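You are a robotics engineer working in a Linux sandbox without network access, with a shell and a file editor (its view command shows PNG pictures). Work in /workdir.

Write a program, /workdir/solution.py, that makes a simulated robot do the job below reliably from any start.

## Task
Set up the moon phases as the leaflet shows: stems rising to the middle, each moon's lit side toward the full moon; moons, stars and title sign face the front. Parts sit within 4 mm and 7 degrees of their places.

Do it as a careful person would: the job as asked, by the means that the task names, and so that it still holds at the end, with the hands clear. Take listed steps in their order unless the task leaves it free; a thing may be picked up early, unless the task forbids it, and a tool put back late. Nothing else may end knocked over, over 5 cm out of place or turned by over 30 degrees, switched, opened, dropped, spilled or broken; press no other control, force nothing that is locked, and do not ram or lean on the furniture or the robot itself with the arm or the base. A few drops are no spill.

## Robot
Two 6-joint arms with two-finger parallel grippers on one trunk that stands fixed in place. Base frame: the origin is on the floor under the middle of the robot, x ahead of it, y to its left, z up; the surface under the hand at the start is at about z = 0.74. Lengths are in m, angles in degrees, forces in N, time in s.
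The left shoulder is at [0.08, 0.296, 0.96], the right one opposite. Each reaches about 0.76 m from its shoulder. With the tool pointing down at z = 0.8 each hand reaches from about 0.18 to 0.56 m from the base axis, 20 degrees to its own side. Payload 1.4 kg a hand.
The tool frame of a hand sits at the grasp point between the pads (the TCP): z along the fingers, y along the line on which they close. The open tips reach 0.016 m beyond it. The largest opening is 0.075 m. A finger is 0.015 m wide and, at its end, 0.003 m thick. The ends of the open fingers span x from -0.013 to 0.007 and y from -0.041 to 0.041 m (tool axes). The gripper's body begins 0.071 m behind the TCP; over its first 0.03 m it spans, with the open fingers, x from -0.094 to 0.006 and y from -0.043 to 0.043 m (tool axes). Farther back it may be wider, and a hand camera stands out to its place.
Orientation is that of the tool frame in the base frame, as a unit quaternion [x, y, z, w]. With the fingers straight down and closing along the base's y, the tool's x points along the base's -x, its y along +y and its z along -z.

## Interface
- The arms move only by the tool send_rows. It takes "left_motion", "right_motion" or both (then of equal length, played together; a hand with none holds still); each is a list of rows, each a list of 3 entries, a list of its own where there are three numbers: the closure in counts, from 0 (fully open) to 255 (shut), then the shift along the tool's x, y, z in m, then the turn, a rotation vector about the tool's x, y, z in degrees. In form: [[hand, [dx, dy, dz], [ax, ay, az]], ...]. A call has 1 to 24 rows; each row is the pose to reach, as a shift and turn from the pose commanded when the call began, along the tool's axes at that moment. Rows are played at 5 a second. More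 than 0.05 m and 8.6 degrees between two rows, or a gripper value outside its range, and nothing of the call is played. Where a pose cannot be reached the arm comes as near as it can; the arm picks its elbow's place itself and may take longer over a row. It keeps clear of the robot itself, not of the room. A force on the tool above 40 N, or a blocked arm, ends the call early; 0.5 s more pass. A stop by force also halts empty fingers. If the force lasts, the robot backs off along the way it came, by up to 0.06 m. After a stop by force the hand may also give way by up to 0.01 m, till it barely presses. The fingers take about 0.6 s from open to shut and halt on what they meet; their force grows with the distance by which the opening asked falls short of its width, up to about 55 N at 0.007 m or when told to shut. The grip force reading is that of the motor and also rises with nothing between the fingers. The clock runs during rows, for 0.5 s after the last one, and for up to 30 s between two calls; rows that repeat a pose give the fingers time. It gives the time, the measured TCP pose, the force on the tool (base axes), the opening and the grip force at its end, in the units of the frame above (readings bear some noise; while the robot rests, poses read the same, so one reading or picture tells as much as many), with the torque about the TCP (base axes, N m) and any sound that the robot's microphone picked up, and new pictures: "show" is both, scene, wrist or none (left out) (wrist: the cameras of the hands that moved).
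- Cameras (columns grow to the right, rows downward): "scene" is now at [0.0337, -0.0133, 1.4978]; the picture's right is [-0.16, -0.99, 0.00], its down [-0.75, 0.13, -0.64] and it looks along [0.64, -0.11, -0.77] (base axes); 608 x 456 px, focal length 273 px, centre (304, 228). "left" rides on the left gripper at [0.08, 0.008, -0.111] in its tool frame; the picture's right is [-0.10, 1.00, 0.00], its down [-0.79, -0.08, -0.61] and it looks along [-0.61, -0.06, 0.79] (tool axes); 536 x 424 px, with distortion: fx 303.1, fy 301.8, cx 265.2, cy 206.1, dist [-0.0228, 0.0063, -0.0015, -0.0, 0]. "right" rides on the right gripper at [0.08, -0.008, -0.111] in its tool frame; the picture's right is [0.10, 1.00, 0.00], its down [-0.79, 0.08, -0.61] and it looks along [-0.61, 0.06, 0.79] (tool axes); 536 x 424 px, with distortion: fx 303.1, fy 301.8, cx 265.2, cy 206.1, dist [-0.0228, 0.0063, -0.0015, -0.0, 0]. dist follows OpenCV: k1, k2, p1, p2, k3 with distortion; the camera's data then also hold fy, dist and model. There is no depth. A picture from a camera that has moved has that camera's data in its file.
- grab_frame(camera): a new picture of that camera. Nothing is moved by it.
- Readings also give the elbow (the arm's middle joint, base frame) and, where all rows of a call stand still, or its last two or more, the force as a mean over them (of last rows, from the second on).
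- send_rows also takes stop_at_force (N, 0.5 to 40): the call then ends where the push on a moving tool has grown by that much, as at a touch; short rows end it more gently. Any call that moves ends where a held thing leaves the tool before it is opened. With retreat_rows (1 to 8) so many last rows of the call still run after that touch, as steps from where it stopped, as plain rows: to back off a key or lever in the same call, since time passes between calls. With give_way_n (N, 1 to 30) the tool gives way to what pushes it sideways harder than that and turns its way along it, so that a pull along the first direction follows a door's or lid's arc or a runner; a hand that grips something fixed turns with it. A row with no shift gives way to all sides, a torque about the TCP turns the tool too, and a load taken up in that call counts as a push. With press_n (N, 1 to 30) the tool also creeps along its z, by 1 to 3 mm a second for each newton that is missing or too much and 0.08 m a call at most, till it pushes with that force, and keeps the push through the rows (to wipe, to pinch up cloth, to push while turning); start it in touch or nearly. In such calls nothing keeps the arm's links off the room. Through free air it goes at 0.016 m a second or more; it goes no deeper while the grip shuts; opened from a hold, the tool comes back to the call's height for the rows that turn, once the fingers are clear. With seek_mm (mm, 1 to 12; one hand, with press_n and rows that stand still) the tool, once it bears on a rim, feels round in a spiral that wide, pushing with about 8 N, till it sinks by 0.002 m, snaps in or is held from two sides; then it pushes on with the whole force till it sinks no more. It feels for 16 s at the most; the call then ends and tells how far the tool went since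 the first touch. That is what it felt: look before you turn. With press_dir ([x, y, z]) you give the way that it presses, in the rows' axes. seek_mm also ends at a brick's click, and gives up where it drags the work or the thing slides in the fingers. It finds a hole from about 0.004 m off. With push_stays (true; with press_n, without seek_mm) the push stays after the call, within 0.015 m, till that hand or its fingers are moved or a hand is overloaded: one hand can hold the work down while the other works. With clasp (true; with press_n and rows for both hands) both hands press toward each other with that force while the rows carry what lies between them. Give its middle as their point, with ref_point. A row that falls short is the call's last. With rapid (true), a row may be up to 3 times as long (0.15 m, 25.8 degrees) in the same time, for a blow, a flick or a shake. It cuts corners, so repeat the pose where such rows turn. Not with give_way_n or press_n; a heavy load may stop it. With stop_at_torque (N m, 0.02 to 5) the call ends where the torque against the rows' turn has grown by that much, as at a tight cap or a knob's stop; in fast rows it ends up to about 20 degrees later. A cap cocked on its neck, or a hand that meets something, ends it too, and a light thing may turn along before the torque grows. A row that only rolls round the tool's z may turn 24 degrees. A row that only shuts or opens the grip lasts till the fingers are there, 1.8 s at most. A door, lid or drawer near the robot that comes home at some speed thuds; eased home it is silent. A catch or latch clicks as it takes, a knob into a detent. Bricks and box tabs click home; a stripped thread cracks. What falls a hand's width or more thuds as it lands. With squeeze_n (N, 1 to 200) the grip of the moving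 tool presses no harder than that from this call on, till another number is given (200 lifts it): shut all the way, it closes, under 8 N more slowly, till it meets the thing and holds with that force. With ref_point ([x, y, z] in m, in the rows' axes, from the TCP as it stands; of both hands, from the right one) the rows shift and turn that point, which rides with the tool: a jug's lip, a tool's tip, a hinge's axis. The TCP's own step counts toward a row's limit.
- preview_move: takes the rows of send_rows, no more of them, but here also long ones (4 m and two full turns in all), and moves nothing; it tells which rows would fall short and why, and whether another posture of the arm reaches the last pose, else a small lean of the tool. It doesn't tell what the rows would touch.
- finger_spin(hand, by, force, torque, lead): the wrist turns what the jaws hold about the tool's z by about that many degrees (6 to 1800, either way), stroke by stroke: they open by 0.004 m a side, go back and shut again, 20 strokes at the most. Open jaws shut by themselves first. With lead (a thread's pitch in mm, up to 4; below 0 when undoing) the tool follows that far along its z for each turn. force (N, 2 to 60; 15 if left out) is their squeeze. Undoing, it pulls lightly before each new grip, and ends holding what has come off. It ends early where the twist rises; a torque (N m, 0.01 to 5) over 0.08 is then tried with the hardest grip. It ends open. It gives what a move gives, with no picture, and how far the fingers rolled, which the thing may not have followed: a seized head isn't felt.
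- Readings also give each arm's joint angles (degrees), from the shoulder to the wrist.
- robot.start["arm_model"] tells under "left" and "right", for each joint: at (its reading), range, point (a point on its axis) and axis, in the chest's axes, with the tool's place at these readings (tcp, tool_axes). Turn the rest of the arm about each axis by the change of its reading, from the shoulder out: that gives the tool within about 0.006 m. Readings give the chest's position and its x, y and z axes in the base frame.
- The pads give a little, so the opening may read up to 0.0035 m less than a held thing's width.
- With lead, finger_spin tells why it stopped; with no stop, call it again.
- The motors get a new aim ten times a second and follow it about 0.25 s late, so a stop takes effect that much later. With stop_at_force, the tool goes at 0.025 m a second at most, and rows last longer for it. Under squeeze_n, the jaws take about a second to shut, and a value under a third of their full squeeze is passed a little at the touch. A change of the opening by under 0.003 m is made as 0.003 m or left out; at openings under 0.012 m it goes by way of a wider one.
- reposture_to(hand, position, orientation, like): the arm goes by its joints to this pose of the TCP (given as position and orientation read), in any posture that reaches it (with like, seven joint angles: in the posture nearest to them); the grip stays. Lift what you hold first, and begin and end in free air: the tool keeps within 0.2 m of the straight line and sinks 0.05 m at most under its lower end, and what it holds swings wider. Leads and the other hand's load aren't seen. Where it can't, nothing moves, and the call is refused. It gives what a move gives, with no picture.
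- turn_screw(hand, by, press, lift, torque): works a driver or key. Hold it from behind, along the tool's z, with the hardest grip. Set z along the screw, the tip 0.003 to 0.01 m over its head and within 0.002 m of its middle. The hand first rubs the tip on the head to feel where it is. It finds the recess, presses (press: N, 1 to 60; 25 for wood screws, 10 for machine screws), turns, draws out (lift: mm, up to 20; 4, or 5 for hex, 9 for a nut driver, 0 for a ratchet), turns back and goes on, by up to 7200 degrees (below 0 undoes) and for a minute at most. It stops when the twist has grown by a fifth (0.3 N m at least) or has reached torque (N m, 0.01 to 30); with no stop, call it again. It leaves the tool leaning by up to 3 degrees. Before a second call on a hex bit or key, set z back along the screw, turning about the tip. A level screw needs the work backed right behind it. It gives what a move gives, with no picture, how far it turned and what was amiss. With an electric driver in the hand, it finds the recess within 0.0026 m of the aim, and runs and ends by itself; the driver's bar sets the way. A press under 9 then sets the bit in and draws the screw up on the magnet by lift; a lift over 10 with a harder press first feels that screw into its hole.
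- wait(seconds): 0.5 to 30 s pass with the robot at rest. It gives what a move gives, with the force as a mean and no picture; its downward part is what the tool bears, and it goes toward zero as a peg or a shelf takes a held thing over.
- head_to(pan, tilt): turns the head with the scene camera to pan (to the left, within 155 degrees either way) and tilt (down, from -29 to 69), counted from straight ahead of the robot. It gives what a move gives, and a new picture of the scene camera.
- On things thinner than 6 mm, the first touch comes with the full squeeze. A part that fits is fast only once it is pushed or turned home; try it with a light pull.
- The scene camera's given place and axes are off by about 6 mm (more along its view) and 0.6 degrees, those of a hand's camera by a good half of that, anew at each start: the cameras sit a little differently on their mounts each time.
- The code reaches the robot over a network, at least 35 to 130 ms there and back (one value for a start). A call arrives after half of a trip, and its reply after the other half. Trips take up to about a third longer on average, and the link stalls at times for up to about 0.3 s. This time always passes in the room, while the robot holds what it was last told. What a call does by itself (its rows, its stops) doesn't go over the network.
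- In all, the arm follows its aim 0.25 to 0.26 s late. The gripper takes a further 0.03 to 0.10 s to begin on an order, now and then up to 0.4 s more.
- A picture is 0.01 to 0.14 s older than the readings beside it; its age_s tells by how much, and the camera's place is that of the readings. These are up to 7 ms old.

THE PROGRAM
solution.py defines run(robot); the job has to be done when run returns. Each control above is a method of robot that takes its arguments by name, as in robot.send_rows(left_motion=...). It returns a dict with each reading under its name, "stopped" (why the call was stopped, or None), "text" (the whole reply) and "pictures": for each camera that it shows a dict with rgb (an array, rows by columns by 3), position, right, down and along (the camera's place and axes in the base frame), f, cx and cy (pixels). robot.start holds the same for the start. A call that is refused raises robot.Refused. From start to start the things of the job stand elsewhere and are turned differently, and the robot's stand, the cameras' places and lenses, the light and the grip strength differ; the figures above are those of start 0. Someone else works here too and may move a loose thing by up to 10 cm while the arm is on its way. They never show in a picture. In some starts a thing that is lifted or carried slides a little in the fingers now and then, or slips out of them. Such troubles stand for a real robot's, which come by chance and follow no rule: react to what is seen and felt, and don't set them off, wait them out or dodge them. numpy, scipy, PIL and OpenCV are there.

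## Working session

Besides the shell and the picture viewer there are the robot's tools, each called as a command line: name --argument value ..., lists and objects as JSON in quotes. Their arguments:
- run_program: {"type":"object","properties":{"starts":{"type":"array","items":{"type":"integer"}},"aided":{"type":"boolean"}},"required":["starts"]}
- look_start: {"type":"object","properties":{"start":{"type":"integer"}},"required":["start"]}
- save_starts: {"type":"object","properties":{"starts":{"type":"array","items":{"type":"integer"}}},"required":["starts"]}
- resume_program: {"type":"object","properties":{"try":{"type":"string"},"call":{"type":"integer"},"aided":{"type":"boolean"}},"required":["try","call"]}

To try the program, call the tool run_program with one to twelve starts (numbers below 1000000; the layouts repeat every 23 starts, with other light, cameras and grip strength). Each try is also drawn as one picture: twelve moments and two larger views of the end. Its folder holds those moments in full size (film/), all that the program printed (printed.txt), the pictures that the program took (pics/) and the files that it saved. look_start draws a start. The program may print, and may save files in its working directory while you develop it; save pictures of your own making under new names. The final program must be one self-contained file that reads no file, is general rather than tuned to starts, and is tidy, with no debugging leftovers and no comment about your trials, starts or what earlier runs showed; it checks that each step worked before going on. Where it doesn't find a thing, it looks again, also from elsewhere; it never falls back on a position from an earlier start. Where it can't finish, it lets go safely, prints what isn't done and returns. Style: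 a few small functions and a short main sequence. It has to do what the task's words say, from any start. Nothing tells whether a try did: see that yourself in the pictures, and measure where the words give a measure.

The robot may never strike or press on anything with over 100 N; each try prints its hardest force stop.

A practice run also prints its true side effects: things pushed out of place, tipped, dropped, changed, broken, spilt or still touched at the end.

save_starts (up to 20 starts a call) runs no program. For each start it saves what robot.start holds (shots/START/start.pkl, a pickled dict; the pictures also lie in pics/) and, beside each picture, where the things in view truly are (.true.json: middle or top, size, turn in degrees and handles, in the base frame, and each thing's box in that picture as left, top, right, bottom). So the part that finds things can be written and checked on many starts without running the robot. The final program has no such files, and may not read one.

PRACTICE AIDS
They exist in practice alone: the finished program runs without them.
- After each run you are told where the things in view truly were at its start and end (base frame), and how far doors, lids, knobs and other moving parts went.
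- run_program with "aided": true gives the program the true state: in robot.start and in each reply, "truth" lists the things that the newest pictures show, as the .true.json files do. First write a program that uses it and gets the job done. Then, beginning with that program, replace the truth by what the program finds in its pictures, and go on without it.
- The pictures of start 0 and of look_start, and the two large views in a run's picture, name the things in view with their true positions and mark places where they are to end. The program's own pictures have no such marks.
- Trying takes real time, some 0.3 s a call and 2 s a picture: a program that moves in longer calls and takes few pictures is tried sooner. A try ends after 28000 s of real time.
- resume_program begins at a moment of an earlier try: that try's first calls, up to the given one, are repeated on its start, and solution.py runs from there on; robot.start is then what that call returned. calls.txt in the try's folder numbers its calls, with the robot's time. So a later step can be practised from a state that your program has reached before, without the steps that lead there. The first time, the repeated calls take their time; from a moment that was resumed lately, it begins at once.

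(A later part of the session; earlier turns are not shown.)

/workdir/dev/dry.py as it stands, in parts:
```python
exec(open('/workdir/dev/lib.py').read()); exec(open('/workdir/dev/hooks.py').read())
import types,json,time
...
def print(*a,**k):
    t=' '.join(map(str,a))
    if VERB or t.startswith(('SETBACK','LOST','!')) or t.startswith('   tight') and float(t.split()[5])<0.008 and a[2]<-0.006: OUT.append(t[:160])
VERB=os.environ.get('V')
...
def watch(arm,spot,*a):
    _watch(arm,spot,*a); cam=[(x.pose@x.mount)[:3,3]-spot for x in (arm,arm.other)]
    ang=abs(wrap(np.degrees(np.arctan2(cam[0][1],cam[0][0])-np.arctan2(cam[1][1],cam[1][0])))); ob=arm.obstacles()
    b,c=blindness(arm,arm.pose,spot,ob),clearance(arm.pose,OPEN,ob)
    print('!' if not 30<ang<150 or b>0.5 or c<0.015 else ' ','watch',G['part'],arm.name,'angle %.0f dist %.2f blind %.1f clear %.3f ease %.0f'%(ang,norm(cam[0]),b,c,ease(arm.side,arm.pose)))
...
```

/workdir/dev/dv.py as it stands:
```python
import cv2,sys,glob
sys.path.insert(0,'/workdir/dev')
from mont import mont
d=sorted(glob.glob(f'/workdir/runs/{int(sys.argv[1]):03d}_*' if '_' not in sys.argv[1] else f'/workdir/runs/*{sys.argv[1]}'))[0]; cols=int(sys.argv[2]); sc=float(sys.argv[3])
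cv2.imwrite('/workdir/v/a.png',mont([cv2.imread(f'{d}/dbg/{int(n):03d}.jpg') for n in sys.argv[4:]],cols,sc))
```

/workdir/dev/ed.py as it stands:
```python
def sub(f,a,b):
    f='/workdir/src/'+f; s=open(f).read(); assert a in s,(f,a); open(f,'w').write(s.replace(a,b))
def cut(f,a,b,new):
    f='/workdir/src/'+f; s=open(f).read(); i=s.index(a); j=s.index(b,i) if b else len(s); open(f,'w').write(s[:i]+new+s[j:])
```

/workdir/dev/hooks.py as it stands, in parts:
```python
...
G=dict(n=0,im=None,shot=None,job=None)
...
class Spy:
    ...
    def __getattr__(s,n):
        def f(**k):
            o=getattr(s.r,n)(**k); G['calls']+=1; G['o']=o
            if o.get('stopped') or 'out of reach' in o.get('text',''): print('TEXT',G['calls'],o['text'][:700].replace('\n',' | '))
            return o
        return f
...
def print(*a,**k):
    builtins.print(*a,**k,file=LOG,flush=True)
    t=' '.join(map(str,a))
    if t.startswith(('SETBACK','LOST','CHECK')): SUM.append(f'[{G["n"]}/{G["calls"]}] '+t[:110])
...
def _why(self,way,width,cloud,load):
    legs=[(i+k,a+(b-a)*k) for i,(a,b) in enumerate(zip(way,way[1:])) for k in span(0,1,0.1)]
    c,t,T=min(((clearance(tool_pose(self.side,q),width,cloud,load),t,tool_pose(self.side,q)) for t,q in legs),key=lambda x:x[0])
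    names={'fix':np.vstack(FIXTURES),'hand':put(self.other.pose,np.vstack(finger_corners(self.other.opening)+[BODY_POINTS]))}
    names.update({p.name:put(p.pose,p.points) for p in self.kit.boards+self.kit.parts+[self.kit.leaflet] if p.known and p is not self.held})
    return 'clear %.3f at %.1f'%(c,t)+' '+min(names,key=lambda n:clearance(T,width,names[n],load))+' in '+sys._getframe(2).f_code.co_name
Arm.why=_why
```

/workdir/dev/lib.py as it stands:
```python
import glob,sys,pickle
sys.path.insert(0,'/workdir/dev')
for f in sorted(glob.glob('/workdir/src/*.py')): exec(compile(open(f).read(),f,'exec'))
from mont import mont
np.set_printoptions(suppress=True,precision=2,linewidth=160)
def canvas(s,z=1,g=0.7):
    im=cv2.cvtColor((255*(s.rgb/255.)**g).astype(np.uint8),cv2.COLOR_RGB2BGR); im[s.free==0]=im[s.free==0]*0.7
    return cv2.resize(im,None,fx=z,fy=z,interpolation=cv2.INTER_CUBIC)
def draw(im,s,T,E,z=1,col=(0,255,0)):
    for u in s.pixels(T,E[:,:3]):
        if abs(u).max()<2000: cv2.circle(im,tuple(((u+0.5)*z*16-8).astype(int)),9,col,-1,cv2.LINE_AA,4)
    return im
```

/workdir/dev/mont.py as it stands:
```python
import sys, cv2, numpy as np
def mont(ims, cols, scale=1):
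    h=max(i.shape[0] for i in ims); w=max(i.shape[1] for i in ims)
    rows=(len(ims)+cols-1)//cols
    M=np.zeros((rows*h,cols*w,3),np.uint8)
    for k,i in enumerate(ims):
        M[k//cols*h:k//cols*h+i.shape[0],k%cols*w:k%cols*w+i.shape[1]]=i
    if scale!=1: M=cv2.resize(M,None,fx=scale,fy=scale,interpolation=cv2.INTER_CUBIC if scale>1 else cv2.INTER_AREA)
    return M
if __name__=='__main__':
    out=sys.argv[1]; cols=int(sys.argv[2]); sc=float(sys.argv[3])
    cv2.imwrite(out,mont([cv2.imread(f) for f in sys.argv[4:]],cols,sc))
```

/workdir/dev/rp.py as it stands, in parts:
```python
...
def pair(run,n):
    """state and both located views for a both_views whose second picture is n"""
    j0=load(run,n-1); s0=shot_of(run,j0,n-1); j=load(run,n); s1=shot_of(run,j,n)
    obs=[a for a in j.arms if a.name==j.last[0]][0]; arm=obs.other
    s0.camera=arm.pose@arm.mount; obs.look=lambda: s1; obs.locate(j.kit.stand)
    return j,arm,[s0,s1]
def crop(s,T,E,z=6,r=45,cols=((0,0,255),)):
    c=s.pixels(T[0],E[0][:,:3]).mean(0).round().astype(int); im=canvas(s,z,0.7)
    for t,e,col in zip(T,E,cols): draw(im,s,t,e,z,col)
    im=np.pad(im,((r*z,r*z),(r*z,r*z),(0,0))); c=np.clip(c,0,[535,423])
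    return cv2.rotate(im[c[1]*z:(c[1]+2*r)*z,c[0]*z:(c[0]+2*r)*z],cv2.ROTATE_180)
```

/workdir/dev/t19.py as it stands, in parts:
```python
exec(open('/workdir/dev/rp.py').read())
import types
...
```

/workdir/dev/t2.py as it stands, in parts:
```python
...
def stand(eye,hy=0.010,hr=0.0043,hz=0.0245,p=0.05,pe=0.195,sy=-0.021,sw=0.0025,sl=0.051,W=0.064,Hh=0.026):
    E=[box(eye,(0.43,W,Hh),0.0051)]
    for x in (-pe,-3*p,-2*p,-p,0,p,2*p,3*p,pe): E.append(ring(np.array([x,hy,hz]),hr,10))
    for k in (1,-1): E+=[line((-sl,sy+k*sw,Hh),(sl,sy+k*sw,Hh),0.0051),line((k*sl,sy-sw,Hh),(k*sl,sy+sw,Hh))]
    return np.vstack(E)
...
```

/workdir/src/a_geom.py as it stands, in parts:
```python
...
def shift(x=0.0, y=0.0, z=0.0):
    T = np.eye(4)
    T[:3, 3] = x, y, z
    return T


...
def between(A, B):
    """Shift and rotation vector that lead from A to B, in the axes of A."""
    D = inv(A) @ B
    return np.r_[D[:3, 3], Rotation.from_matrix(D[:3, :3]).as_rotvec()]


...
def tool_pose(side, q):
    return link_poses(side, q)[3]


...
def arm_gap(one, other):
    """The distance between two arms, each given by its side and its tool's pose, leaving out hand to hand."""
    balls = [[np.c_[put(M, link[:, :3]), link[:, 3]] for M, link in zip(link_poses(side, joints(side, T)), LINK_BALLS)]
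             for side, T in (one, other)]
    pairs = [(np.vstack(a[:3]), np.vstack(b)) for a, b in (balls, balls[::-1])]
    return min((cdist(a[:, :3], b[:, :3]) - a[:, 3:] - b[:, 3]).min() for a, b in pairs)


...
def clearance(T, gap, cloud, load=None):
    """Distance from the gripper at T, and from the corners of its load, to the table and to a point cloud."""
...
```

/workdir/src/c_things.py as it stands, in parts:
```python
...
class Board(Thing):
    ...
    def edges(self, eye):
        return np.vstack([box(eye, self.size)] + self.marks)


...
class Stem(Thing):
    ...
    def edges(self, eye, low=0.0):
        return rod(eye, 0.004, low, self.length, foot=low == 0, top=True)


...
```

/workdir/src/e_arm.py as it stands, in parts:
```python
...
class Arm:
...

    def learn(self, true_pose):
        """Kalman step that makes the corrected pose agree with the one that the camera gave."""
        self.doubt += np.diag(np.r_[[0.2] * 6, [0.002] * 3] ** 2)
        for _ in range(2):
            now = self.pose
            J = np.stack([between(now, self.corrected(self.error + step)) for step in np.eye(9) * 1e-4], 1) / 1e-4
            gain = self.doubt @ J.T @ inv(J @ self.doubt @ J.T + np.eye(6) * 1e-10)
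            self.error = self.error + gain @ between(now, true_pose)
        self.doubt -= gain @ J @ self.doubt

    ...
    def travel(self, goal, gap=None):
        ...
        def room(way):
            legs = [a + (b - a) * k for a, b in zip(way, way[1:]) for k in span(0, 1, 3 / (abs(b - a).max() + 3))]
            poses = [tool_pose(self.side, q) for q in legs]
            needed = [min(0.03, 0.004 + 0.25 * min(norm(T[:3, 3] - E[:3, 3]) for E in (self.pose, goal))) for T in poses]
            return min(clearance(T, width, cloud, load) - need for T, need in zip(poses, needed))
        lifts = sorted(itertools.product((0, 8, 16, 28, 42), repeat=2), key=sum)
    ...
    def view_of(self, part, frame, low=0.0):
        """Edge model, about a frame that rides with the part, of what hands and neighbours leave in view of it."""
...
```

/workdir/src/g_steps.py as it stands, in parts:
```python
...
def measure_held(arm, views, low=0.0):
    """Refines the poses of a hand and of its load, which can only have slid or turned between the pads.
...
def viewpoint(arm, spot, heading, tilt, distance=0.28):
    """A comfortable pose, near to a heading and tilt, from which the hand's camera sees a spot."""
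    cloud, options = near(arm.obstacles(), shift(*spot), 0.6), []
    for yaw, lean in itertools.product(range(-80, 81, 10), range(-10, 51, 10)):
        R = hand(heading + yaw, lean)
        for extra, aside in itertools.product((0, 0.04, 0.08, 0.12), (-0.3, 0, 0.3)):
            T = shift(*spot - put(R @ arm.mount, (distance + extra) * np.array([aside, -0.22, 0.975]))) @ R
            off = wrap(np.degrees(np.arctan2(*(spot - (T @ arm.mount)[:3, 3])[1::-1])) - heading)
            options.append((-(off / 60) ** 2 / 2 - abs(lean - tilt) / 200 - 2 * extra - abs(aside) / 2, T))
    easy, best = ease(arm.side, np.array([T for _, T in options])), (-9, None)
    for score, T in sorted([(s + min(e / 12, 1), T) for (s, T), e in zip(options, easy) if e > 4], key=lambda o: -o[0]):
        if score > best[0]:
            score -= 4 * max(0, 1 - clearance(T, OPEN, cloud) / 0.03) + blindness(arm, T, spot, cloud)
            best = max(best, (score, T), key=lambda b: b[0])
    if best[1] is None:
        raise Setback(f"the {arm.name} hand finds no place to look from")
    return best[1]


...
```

```bash
cd /workdir && cat > /tmp/e.py <<'EOF'
exec(open('/workdir/dev/ed.py').read())
sub('e_arm.py','''    def learn(self''','''    def room(self, T, gap, cloud, load=None):
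        """Clearance of the hand at T, and of its arm from the other one, even if that draws back."""
        others = [(self.other.side, self.other.pose @ shift(z=-back)) for back in (0, 0.05)]
        return min(clearance(T, gap, cloud, load), min(arm_gap((self.side, T), other) for other in others) - 0.015)

    def learn(self''')
sub('e_arm.py','return min(clearance(T, width, cloud, load) - need','return min(self.room(T, width, cloud, load) - need')
sub('g_steps.py','4 * max(0, 1 - clearance(T, OPEN, cloud) / 0.03)','4 * max(0, 1 - arm.room(T, OPEN, cloud) / 0.03)')
s=open('/workdir/dev/hooks.py').read()
s=s.replace("if o.get('stopped') or 'out of reach' in o.get('text',''): print('TEXT',G['calls'],o['text'][:700].replace('\\n',' | '))","if n=='send_rows':\n                t=[l for l in o['text'].split('\\n') if not l.startswith(('clock','left_','right_','chest','head pan')) and 'joints allow' not in l]\n                if t: print('TEXT',G['calls'],' | '.join(t)[:400])")
s=s.replace("    return 'clear %.3f at %.1f'%(c,t)+","    return 'clear %.3f at %.1f arms %.3f'%(c,t,min(arm_gap((self.side,tool_pose(self.side,q)),(self.other.side,self.other.pose)) for t,q in legs))+")
open('/workdir/dev/hooks.py','w').write(s)
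s=open('/workdir/dev/dry.py').read()
s=s.replace("and float(t.split()[5])<0.008 and","and min(float(t.split()[5]),float(t.split()[9])-0.015)<0.008 and").replace("clearance(arm.pose,OPEN,ob)","arm.room(arm.pose,OPEN,ob)")
open('/workdir/dev/dry.py','w').write(s)
EOF
python /tmp/e.py; grep -n -m1 -A60 "^116 mm" runs/029_start17/dbg/log.txt | cut -c1-120
```

```text
37:116 mm stem right 0.008 tilt 25 [-0.    0.    0.08] 90 1.746240877597369
38-  [17] r stem rack q 0.88 [-0.9  0.5  0.5 -0.1  0.3 -0.1]
39-  [18] r stem rack q 0.82 [ 0.3  1.1 -0.5  0.1 -0.  -0.1]
40-  [18] r grasp [-3.5 -4.8 24.4 -0.1  0.2  0.6]
41-  [19] r stem rack q 0.82 [ 0.1  1.9 -0.2 -0.1 -0.  -0.1]
42-  [19] r grasp [-2.3 -3.1  2.2 -0.   1.3  0.5]
43-  [20] r stem rack q 0.83 [-0.4 -0.3 -0.1 -0.1 -0.   0. ]
44-  [20] r grasp [-1.6  0.6 -1.4  0.1  0.3  0.1]
45-   opening 0.007
46-  [21] r stem rack q 0.79 [ 0.1  0.1 -0.1  0.1 -0.1  0. ]
47-  [21] r in hand [-1.5  0.3 -2.3  0.1 -0.2  0.2]
48-   place 140 1.291093443235468
49-  [22] r stand q 0.71 [12.8 -6.   6.  -4.7  5.7  2.3]
50-  [23] r stand q 0.76 [ 2.5 -2.5  0.6 -1.   1.4  0.6]
51-  [24] l stand q 0.86 [-2.2 -1.6  0.7 -0.7 -0.3  0. ]
52-  [24] r hand [0.31 0.98 0.78] 44.0 [ 3.  -2.8 -1.2 -0.   0.  -0. ]
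53-  [24] r held [-0.8  0.1 -0.5  0.1 -1.4 -0.1]
54-  [24] r align [-6.7 -9.3 22.1  6.4  6.1  0. ]
55-SETBACK the right arm was stopped: out of reach
56-   tight way left -0.011 clear 0.016 at 0.0 fix in park
57-   place 140 1.2915651915399322
58-  [25] r stand q 0.88 [-15.9   9.   -0.8   4.7  -6.3  -1.3]
59-  [26] r stand q 0.83 [-0.7 -0.  -1.   0.2 -0.6 -0.2]
60-  [27] l stand q 0.75 [-1.4 -2.2 -2.5 -1.3 -1.1  2.2]
61-  [27] r hand [0.38 0.92 0.82] 47.0 [ 0.6 -0.3 -0.4  0.1 -0.1 -0.1]
62-  [27] r held [-0.3  0.1 -0.6 -0.1 -2.8  0. ]
63-  [27] r align [  7.7  11.   23.1  -4.9 -10.8  -0.6]
64-  [28] r stand q 0.85 [ 0.6  2.9 -1.6  1.   0.1 -0.6]
65-  [29] l stand q 0.69 [-0.8 -0.7 -1.  -0.1 -0.1  0.3]
66-  [29] r hand [0.39 0.62 0.86] 46.0 [-0.5  0.4  0.2  0.   0.1  0. ]
67-  [29] r held [-1.  -0.1  0.2 -0.3 -0.6  0.1]
68-  [29] r align [ 6.2  0.7 -0.3 -0.8 -0.8 -0. ]
69-  [30] r stand q 0.85 [ 0.2  0.1 -0.   0.1 -0.  -0.1]
70-  [31] l stand q 0.73 [-0.4 -0.2 -0.5  0.1 -0.   0. ]
71-  [31] r hand [0.25 0.7  0.85] 47.0 [-0.  0.  0.  0. -0. -0.]
72-  [31] r held [ 0.4 -0.   0.2  0.1  0.7 -0. ]
73-  [31] r align [-1.1 -0.6  1.2 -0.2  0.6  0.1]
74-  [32] r stand q 0.86 [0.1 0.2 0.3 0.1 0.  0.1]
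75-  [33] l stand q 0.69 [-0.6  0.3  0.3  0.   0.2 -0.1]
76-  [33] r hand [0.21 0.7  0.86] 47.0 [-0.1  0.1  0.3  0.  -0.1 -0. ]
77-  [33] r held [ 0.   0.   1.1 -0.1 -0.5  0. ]
78-  [33] r align [ 1.1  0.5  0.9  0.2 -0.7 -0.1]
79-  [34] r stand q 0.85 [ 0.4 -1.4  0.2 -0.1 -0.   0.1]
80-  [35] l stand q 0.70 [-0.4  0.  -0.1 -0.1 -0.1  0.1]
81-  [35] r hand [0.37 0.71 0.86] 48.0 [ 0.2  0.   0.1  0.  -0.1 -0. ]
82-  [35] r held [ 0.4 -0.1  0.7 -0.2 -0.8  0.1]
83-  [35] r align [-0.1 -1.1 -1.7  0.2 -0.9 -0.2]
84-  [35] r sink 0.0000 [-0.8  0.1  2.6  0.1  0.  -0. ]
85-  [35] r sink -0.0006 [-0.7  0.  -0.5 -0.   0.1  0.1]
86-  [35] r sink 0.0004 [ 0.2 -0.1 -1.9 -0.   0.1 -0. ]
87-  [35] r sink 0.0003 [-0.2  0.2 -4.6  0.  -0.1  0.1]
88-  [35] r sink 0.0017 [ 0.1  0.2 -7.2  0.2 -0.   0.1]
89-  [35] r sink 0.0054 [ 0.2  0.2 -7.5  0.2 -0.   0.1]
90-  [35] r sink 0.0091 [ 0.5  0.6 -7.7  0.3 -0.1  0.3]
91-  [35] r sink 0.0127 [ 0.6  0.5 -8.2  0.3 -0.1  0.3]
92-  [36] r stand q 0.87 [-0.5  0.  -0.2 -0.1  0.2 -0.1]
93-  [37] l stand q 0.71 [-0.2 -0.4 -0.4  0.1  0.   0. ]
94-  [37] r hand [0.32 0.75 0.88] 49.0 [ 0.3  0.1  0.1  0.1 -0.2 -0.1]
95-  [37] r held [ 0.8  0.   0.7  0.1 -1.5 -0. ]
96-  [37] r align [ 1.   1.1  8.4  0.3 -1.7  0.3]
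97-  [38] r stand q 0.84 [0.2 1.  0.3 0.2 0.1 0.1]
```

```bash
cd /workdir && sed -n 98,135p runs/029_start17/dbg/log.txt | cut -c1-100; python dev/dv.py 029_start17 3 0.5 21 22 24 25 27 32 33 36 37
```

```text
  [39] l stand q 0.70 [-0.2  0.1  0.  -0.   0.1  0. ]
  [39] r hand [0.41 0.67 0.85] 49.0 [ 0.1  0.1  0.3  0.  -0.1 -0. ]
  [39] r held [ 0.2  0.   1.6 -0.2 -0.7  0.1]
  [39] r align [ 2.6  0.5 -1.1 -0.2 -1.  -0.2]
  [40] r stand q 0.84 [-0.   0.1  0.2 -0.1  0.1  0. ]
  [41] l stand q 0.70 [ 0.2 -0.   0.1  0.3 -0.  -0.2]
  [41] r hand [0.53 0.73 0.85] 50.0 [ 0.2  0.  -0.   0.1 -0.1 -0. ]
  [41] r held [ 0.4 -0.  -0.  -0.1 -1.1  0. ]
  [41] r align [ 0.2  0.3 -1.3 -0.2 -0.9  0.1]
  [41] r sink 0.0000 [ 0.2  0.3  1.7 -0.2 -0.9  0.1]
  [41] r sink 0.0008 [ 0.   0.6  0.1 -0.2 -0.9  0.1]
  [41] r sink 0.0006 [-0.7  0.1 -2.7 -0.2 -0.9  0.1]
  [41] r sink 0.0002 [-0.6 -0.2 -7.1 -0.1 -0.8  0.1]
  [41] r sink 0.0001 [ -0.1   0.4 -11.2  -0.1  -0.8   0.1]
  [41] r sink 0.0038 [  0.1   0.3 -11.4  -0.   -0.9   0.1]
  [41] r sink 0.0074 [  1.2   0.1 -11.9   0.   -1.    0.1]
  [41] r sink 0.0113 [  1.2   0.2 -12.    0.1  -1.1   0.1]
  [41] r sink 0.0150 [  1.3   0.2 -12.3   0.1  -1.1   0.3]
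  [42] r stand q 0.84 [ 0.6  0.6  0.7 -0.1 -0.1  0. ]
  [43] l stand q 0.69 [-0.4 -0.1 -0.1 -0.1 -0.1  0.1]
  [43] r hand [0.53 0.62 0.85] 30.0 [-0.1 -0.   0.  -0.   0.   0. ]
  [43] r held [-1.1 -0.   0.2 -0.1 -0.7  0. ]
  [43] r seated [  4.2   0.3 -11.3   0.3  -1.8   0.3]
  [44] r stand q 0.71 [ 0.  -3.2  0.2  0.2  0.2 -0. ]
  [45] l stand q 0.61 [-0.   0.3  0.2 -0.   0.2 -0.1]
SETBACK the 116 mm stem is not where it was
94 mm stem right 0.008 tilt 15 [-0.    0.    0.07] 80 1.8063906001435936
  [46] r stem rack q 0.85 [23.5  7.9  1.7 -0.6 -0.5  0.4]
  [47] r stem rack q 0.85 [ 2.3  2.  -0.6 -0.3 -0.1 -0.3]
  [47] r grasp [ 4.3 -5.9 29.5  1.7  0.9 -0.5]
  [48] r stem rack q 0.82 [ 1.3 -0.4 -0.5 -0.   0.1  0. ]
  [48] r grasp [-3.2  0.5 -4.4 -0.1 -0.7  0.1]
  [49] r stem rack q 0.85 [-0.   0.3  0.   0.1 -0.1 -0.2]
  [49] r grasp [ 0.5 -0.6  0.8  0.1  0.2  0.1]
   opening 0.0068
  [50] r stem rack q 0.81 [-0.1 -0.2  0.   0.  -0.1  0. ]
  [50] r in hand [ 0.1 -0.3  0.3  0.3  0.5  0.1]
   place 130 1.2791415491508742
```

View /workdir/v/a.png

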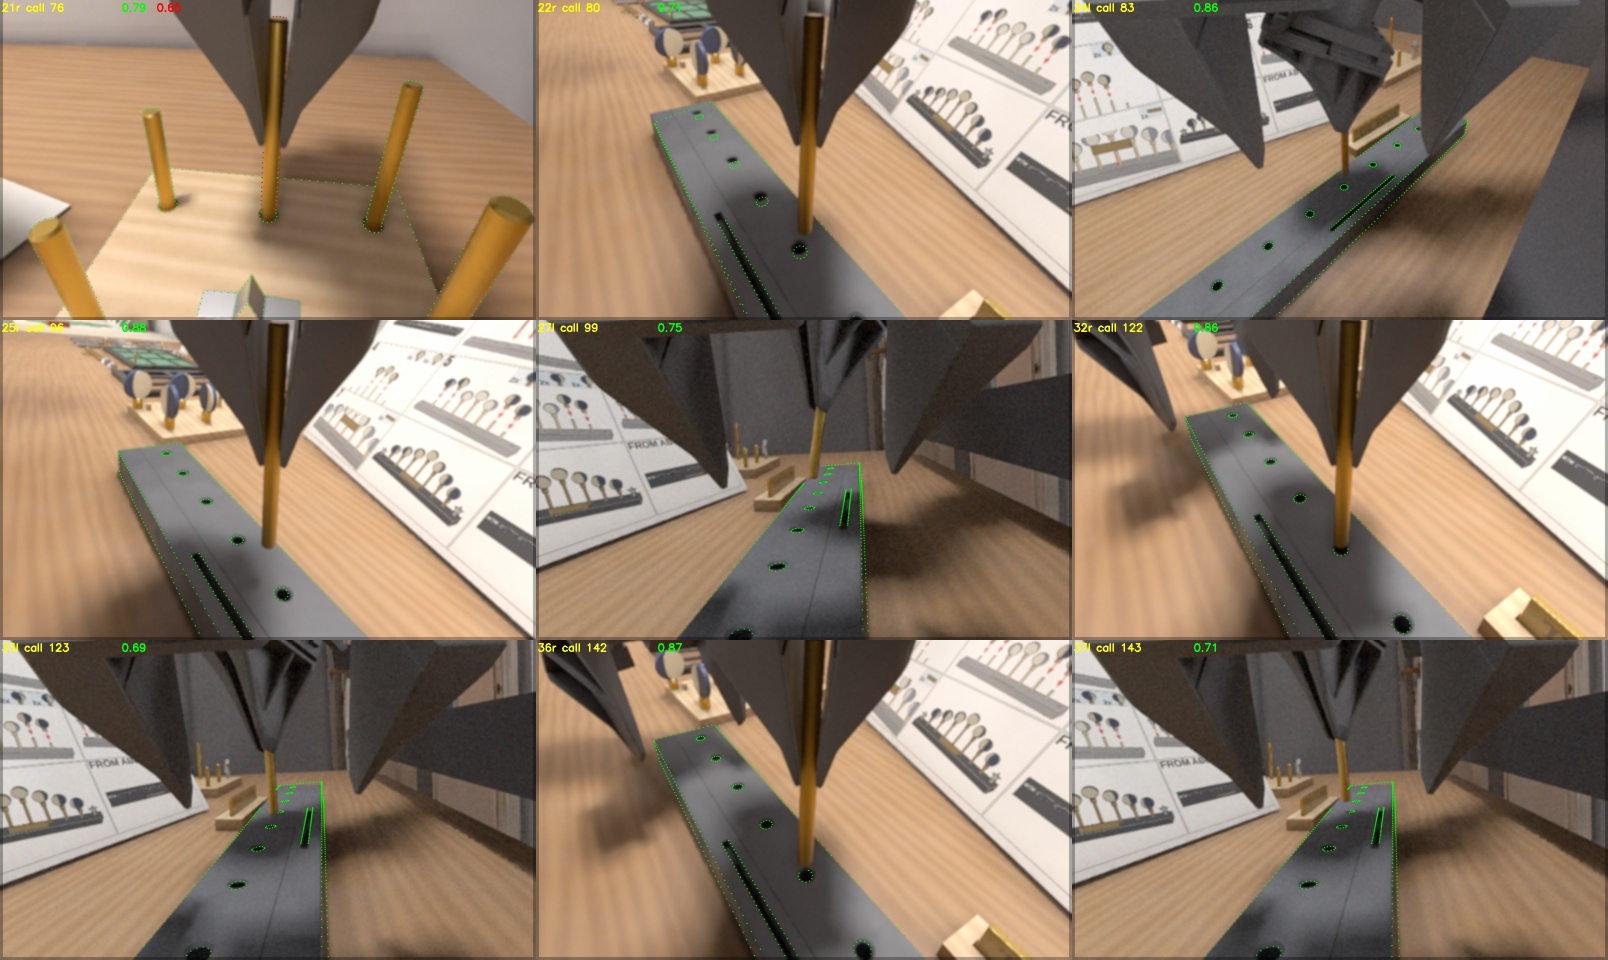

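```bash
cd /workdir && ls runs/029_start17/pics | sed -n 100,106p; cat > /tmp/t.py <<'EOF'
exec(open('/workdir/dev/rp.py').read())
ims=[]
for n in (24,33,43):
    j,arm,V=pair('029_start17',n); p=arm.held; measure_held(arm,V)
    for s in V:
        E=arm.view_of(p,p.pose)(s.eye(p.pose)); ims.append(crop(s,[p.pose,j.kit.stand.pose],[E,j.kit.stand.edges(s.eye(j.kit.stand.pose))],3,90,((0,0,255),(0,255,0))))
    print(arm.error, arm.other.error, between(np.eye(4),inv(arm.read)@arm.pose))
cv2.imwrite('/workdir/v/a.png',mont(ims[::2]+ims[1::2],3,1))
EOF
python /tmp/t.py
```

```text
193_right.png
194_left.json
194_left.png
197_right.json
197_right.png
198_left.json
198_left.png
  [0] l stand q 0.86 [-2.2 -1.6  0.7 -0.7 -0.3  0. ]
  [0] r hand [0.31 0.98 0.78] 44.0 [ 3.  -2.8 -1.2 -0.   0.  -0. ]
  [0] r held [-0.8  0.1 -0.5  0.1 -1.4 -0.1]
[-4.27  2.76  5.58  2.28 -6.58 -1.97  0.04  0.02  0.05] [ 1.9  -0.04 -0.18  0.66  0.39 -0.91 -0.01 -0.01 -0.  ] [ 0.01 -0.03 -0.01 -0.08  0.19  0.04]
  [0] l stand q 0.69 [-0.6  0.3  0.3  0.   0.2 -0.1]
  [0] r hand [0.21 0.7  0.86] 47.0 [-0.1  0.1  0.3  0.  -0.1 -0. ]
  [0] r held [ 0.   0.   1.1 -0.1 -0.5  0. ]
[-2.96  0.45  3.84 -0.11  0.65 -3.55 -0.01  0.02  0.01] [ 3.03 -0.24 -0.22 -0.34  0.93  1.4  -0.03 -0.01 -0.01] [ 0.01 -0.01  0.    0.03  0.07 -0.01]
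  [0] l stand q 0.69 [-0.4 -0.1 -0.1 -0.1 -0.1  0.1]
  [0] r hand [0.27 0.67 0.85] 50.0 [-0.1 -0.1 -0.  -0.   0.1  0. ]
  [0] r held [-0.6 -0.1  0.1 -0.1  0.5  0. ]
[-2.96  0.35  3.83 -0.1   0.7  -3.57 -0.01  0.02  0.01] [ 2.93 -0.24 -0.2  -0.36  1.09  1.45 -0.03 -0.01 -0.01] [ 0.01 -0.01 -0.    0.03  0.07 -0.01]
```

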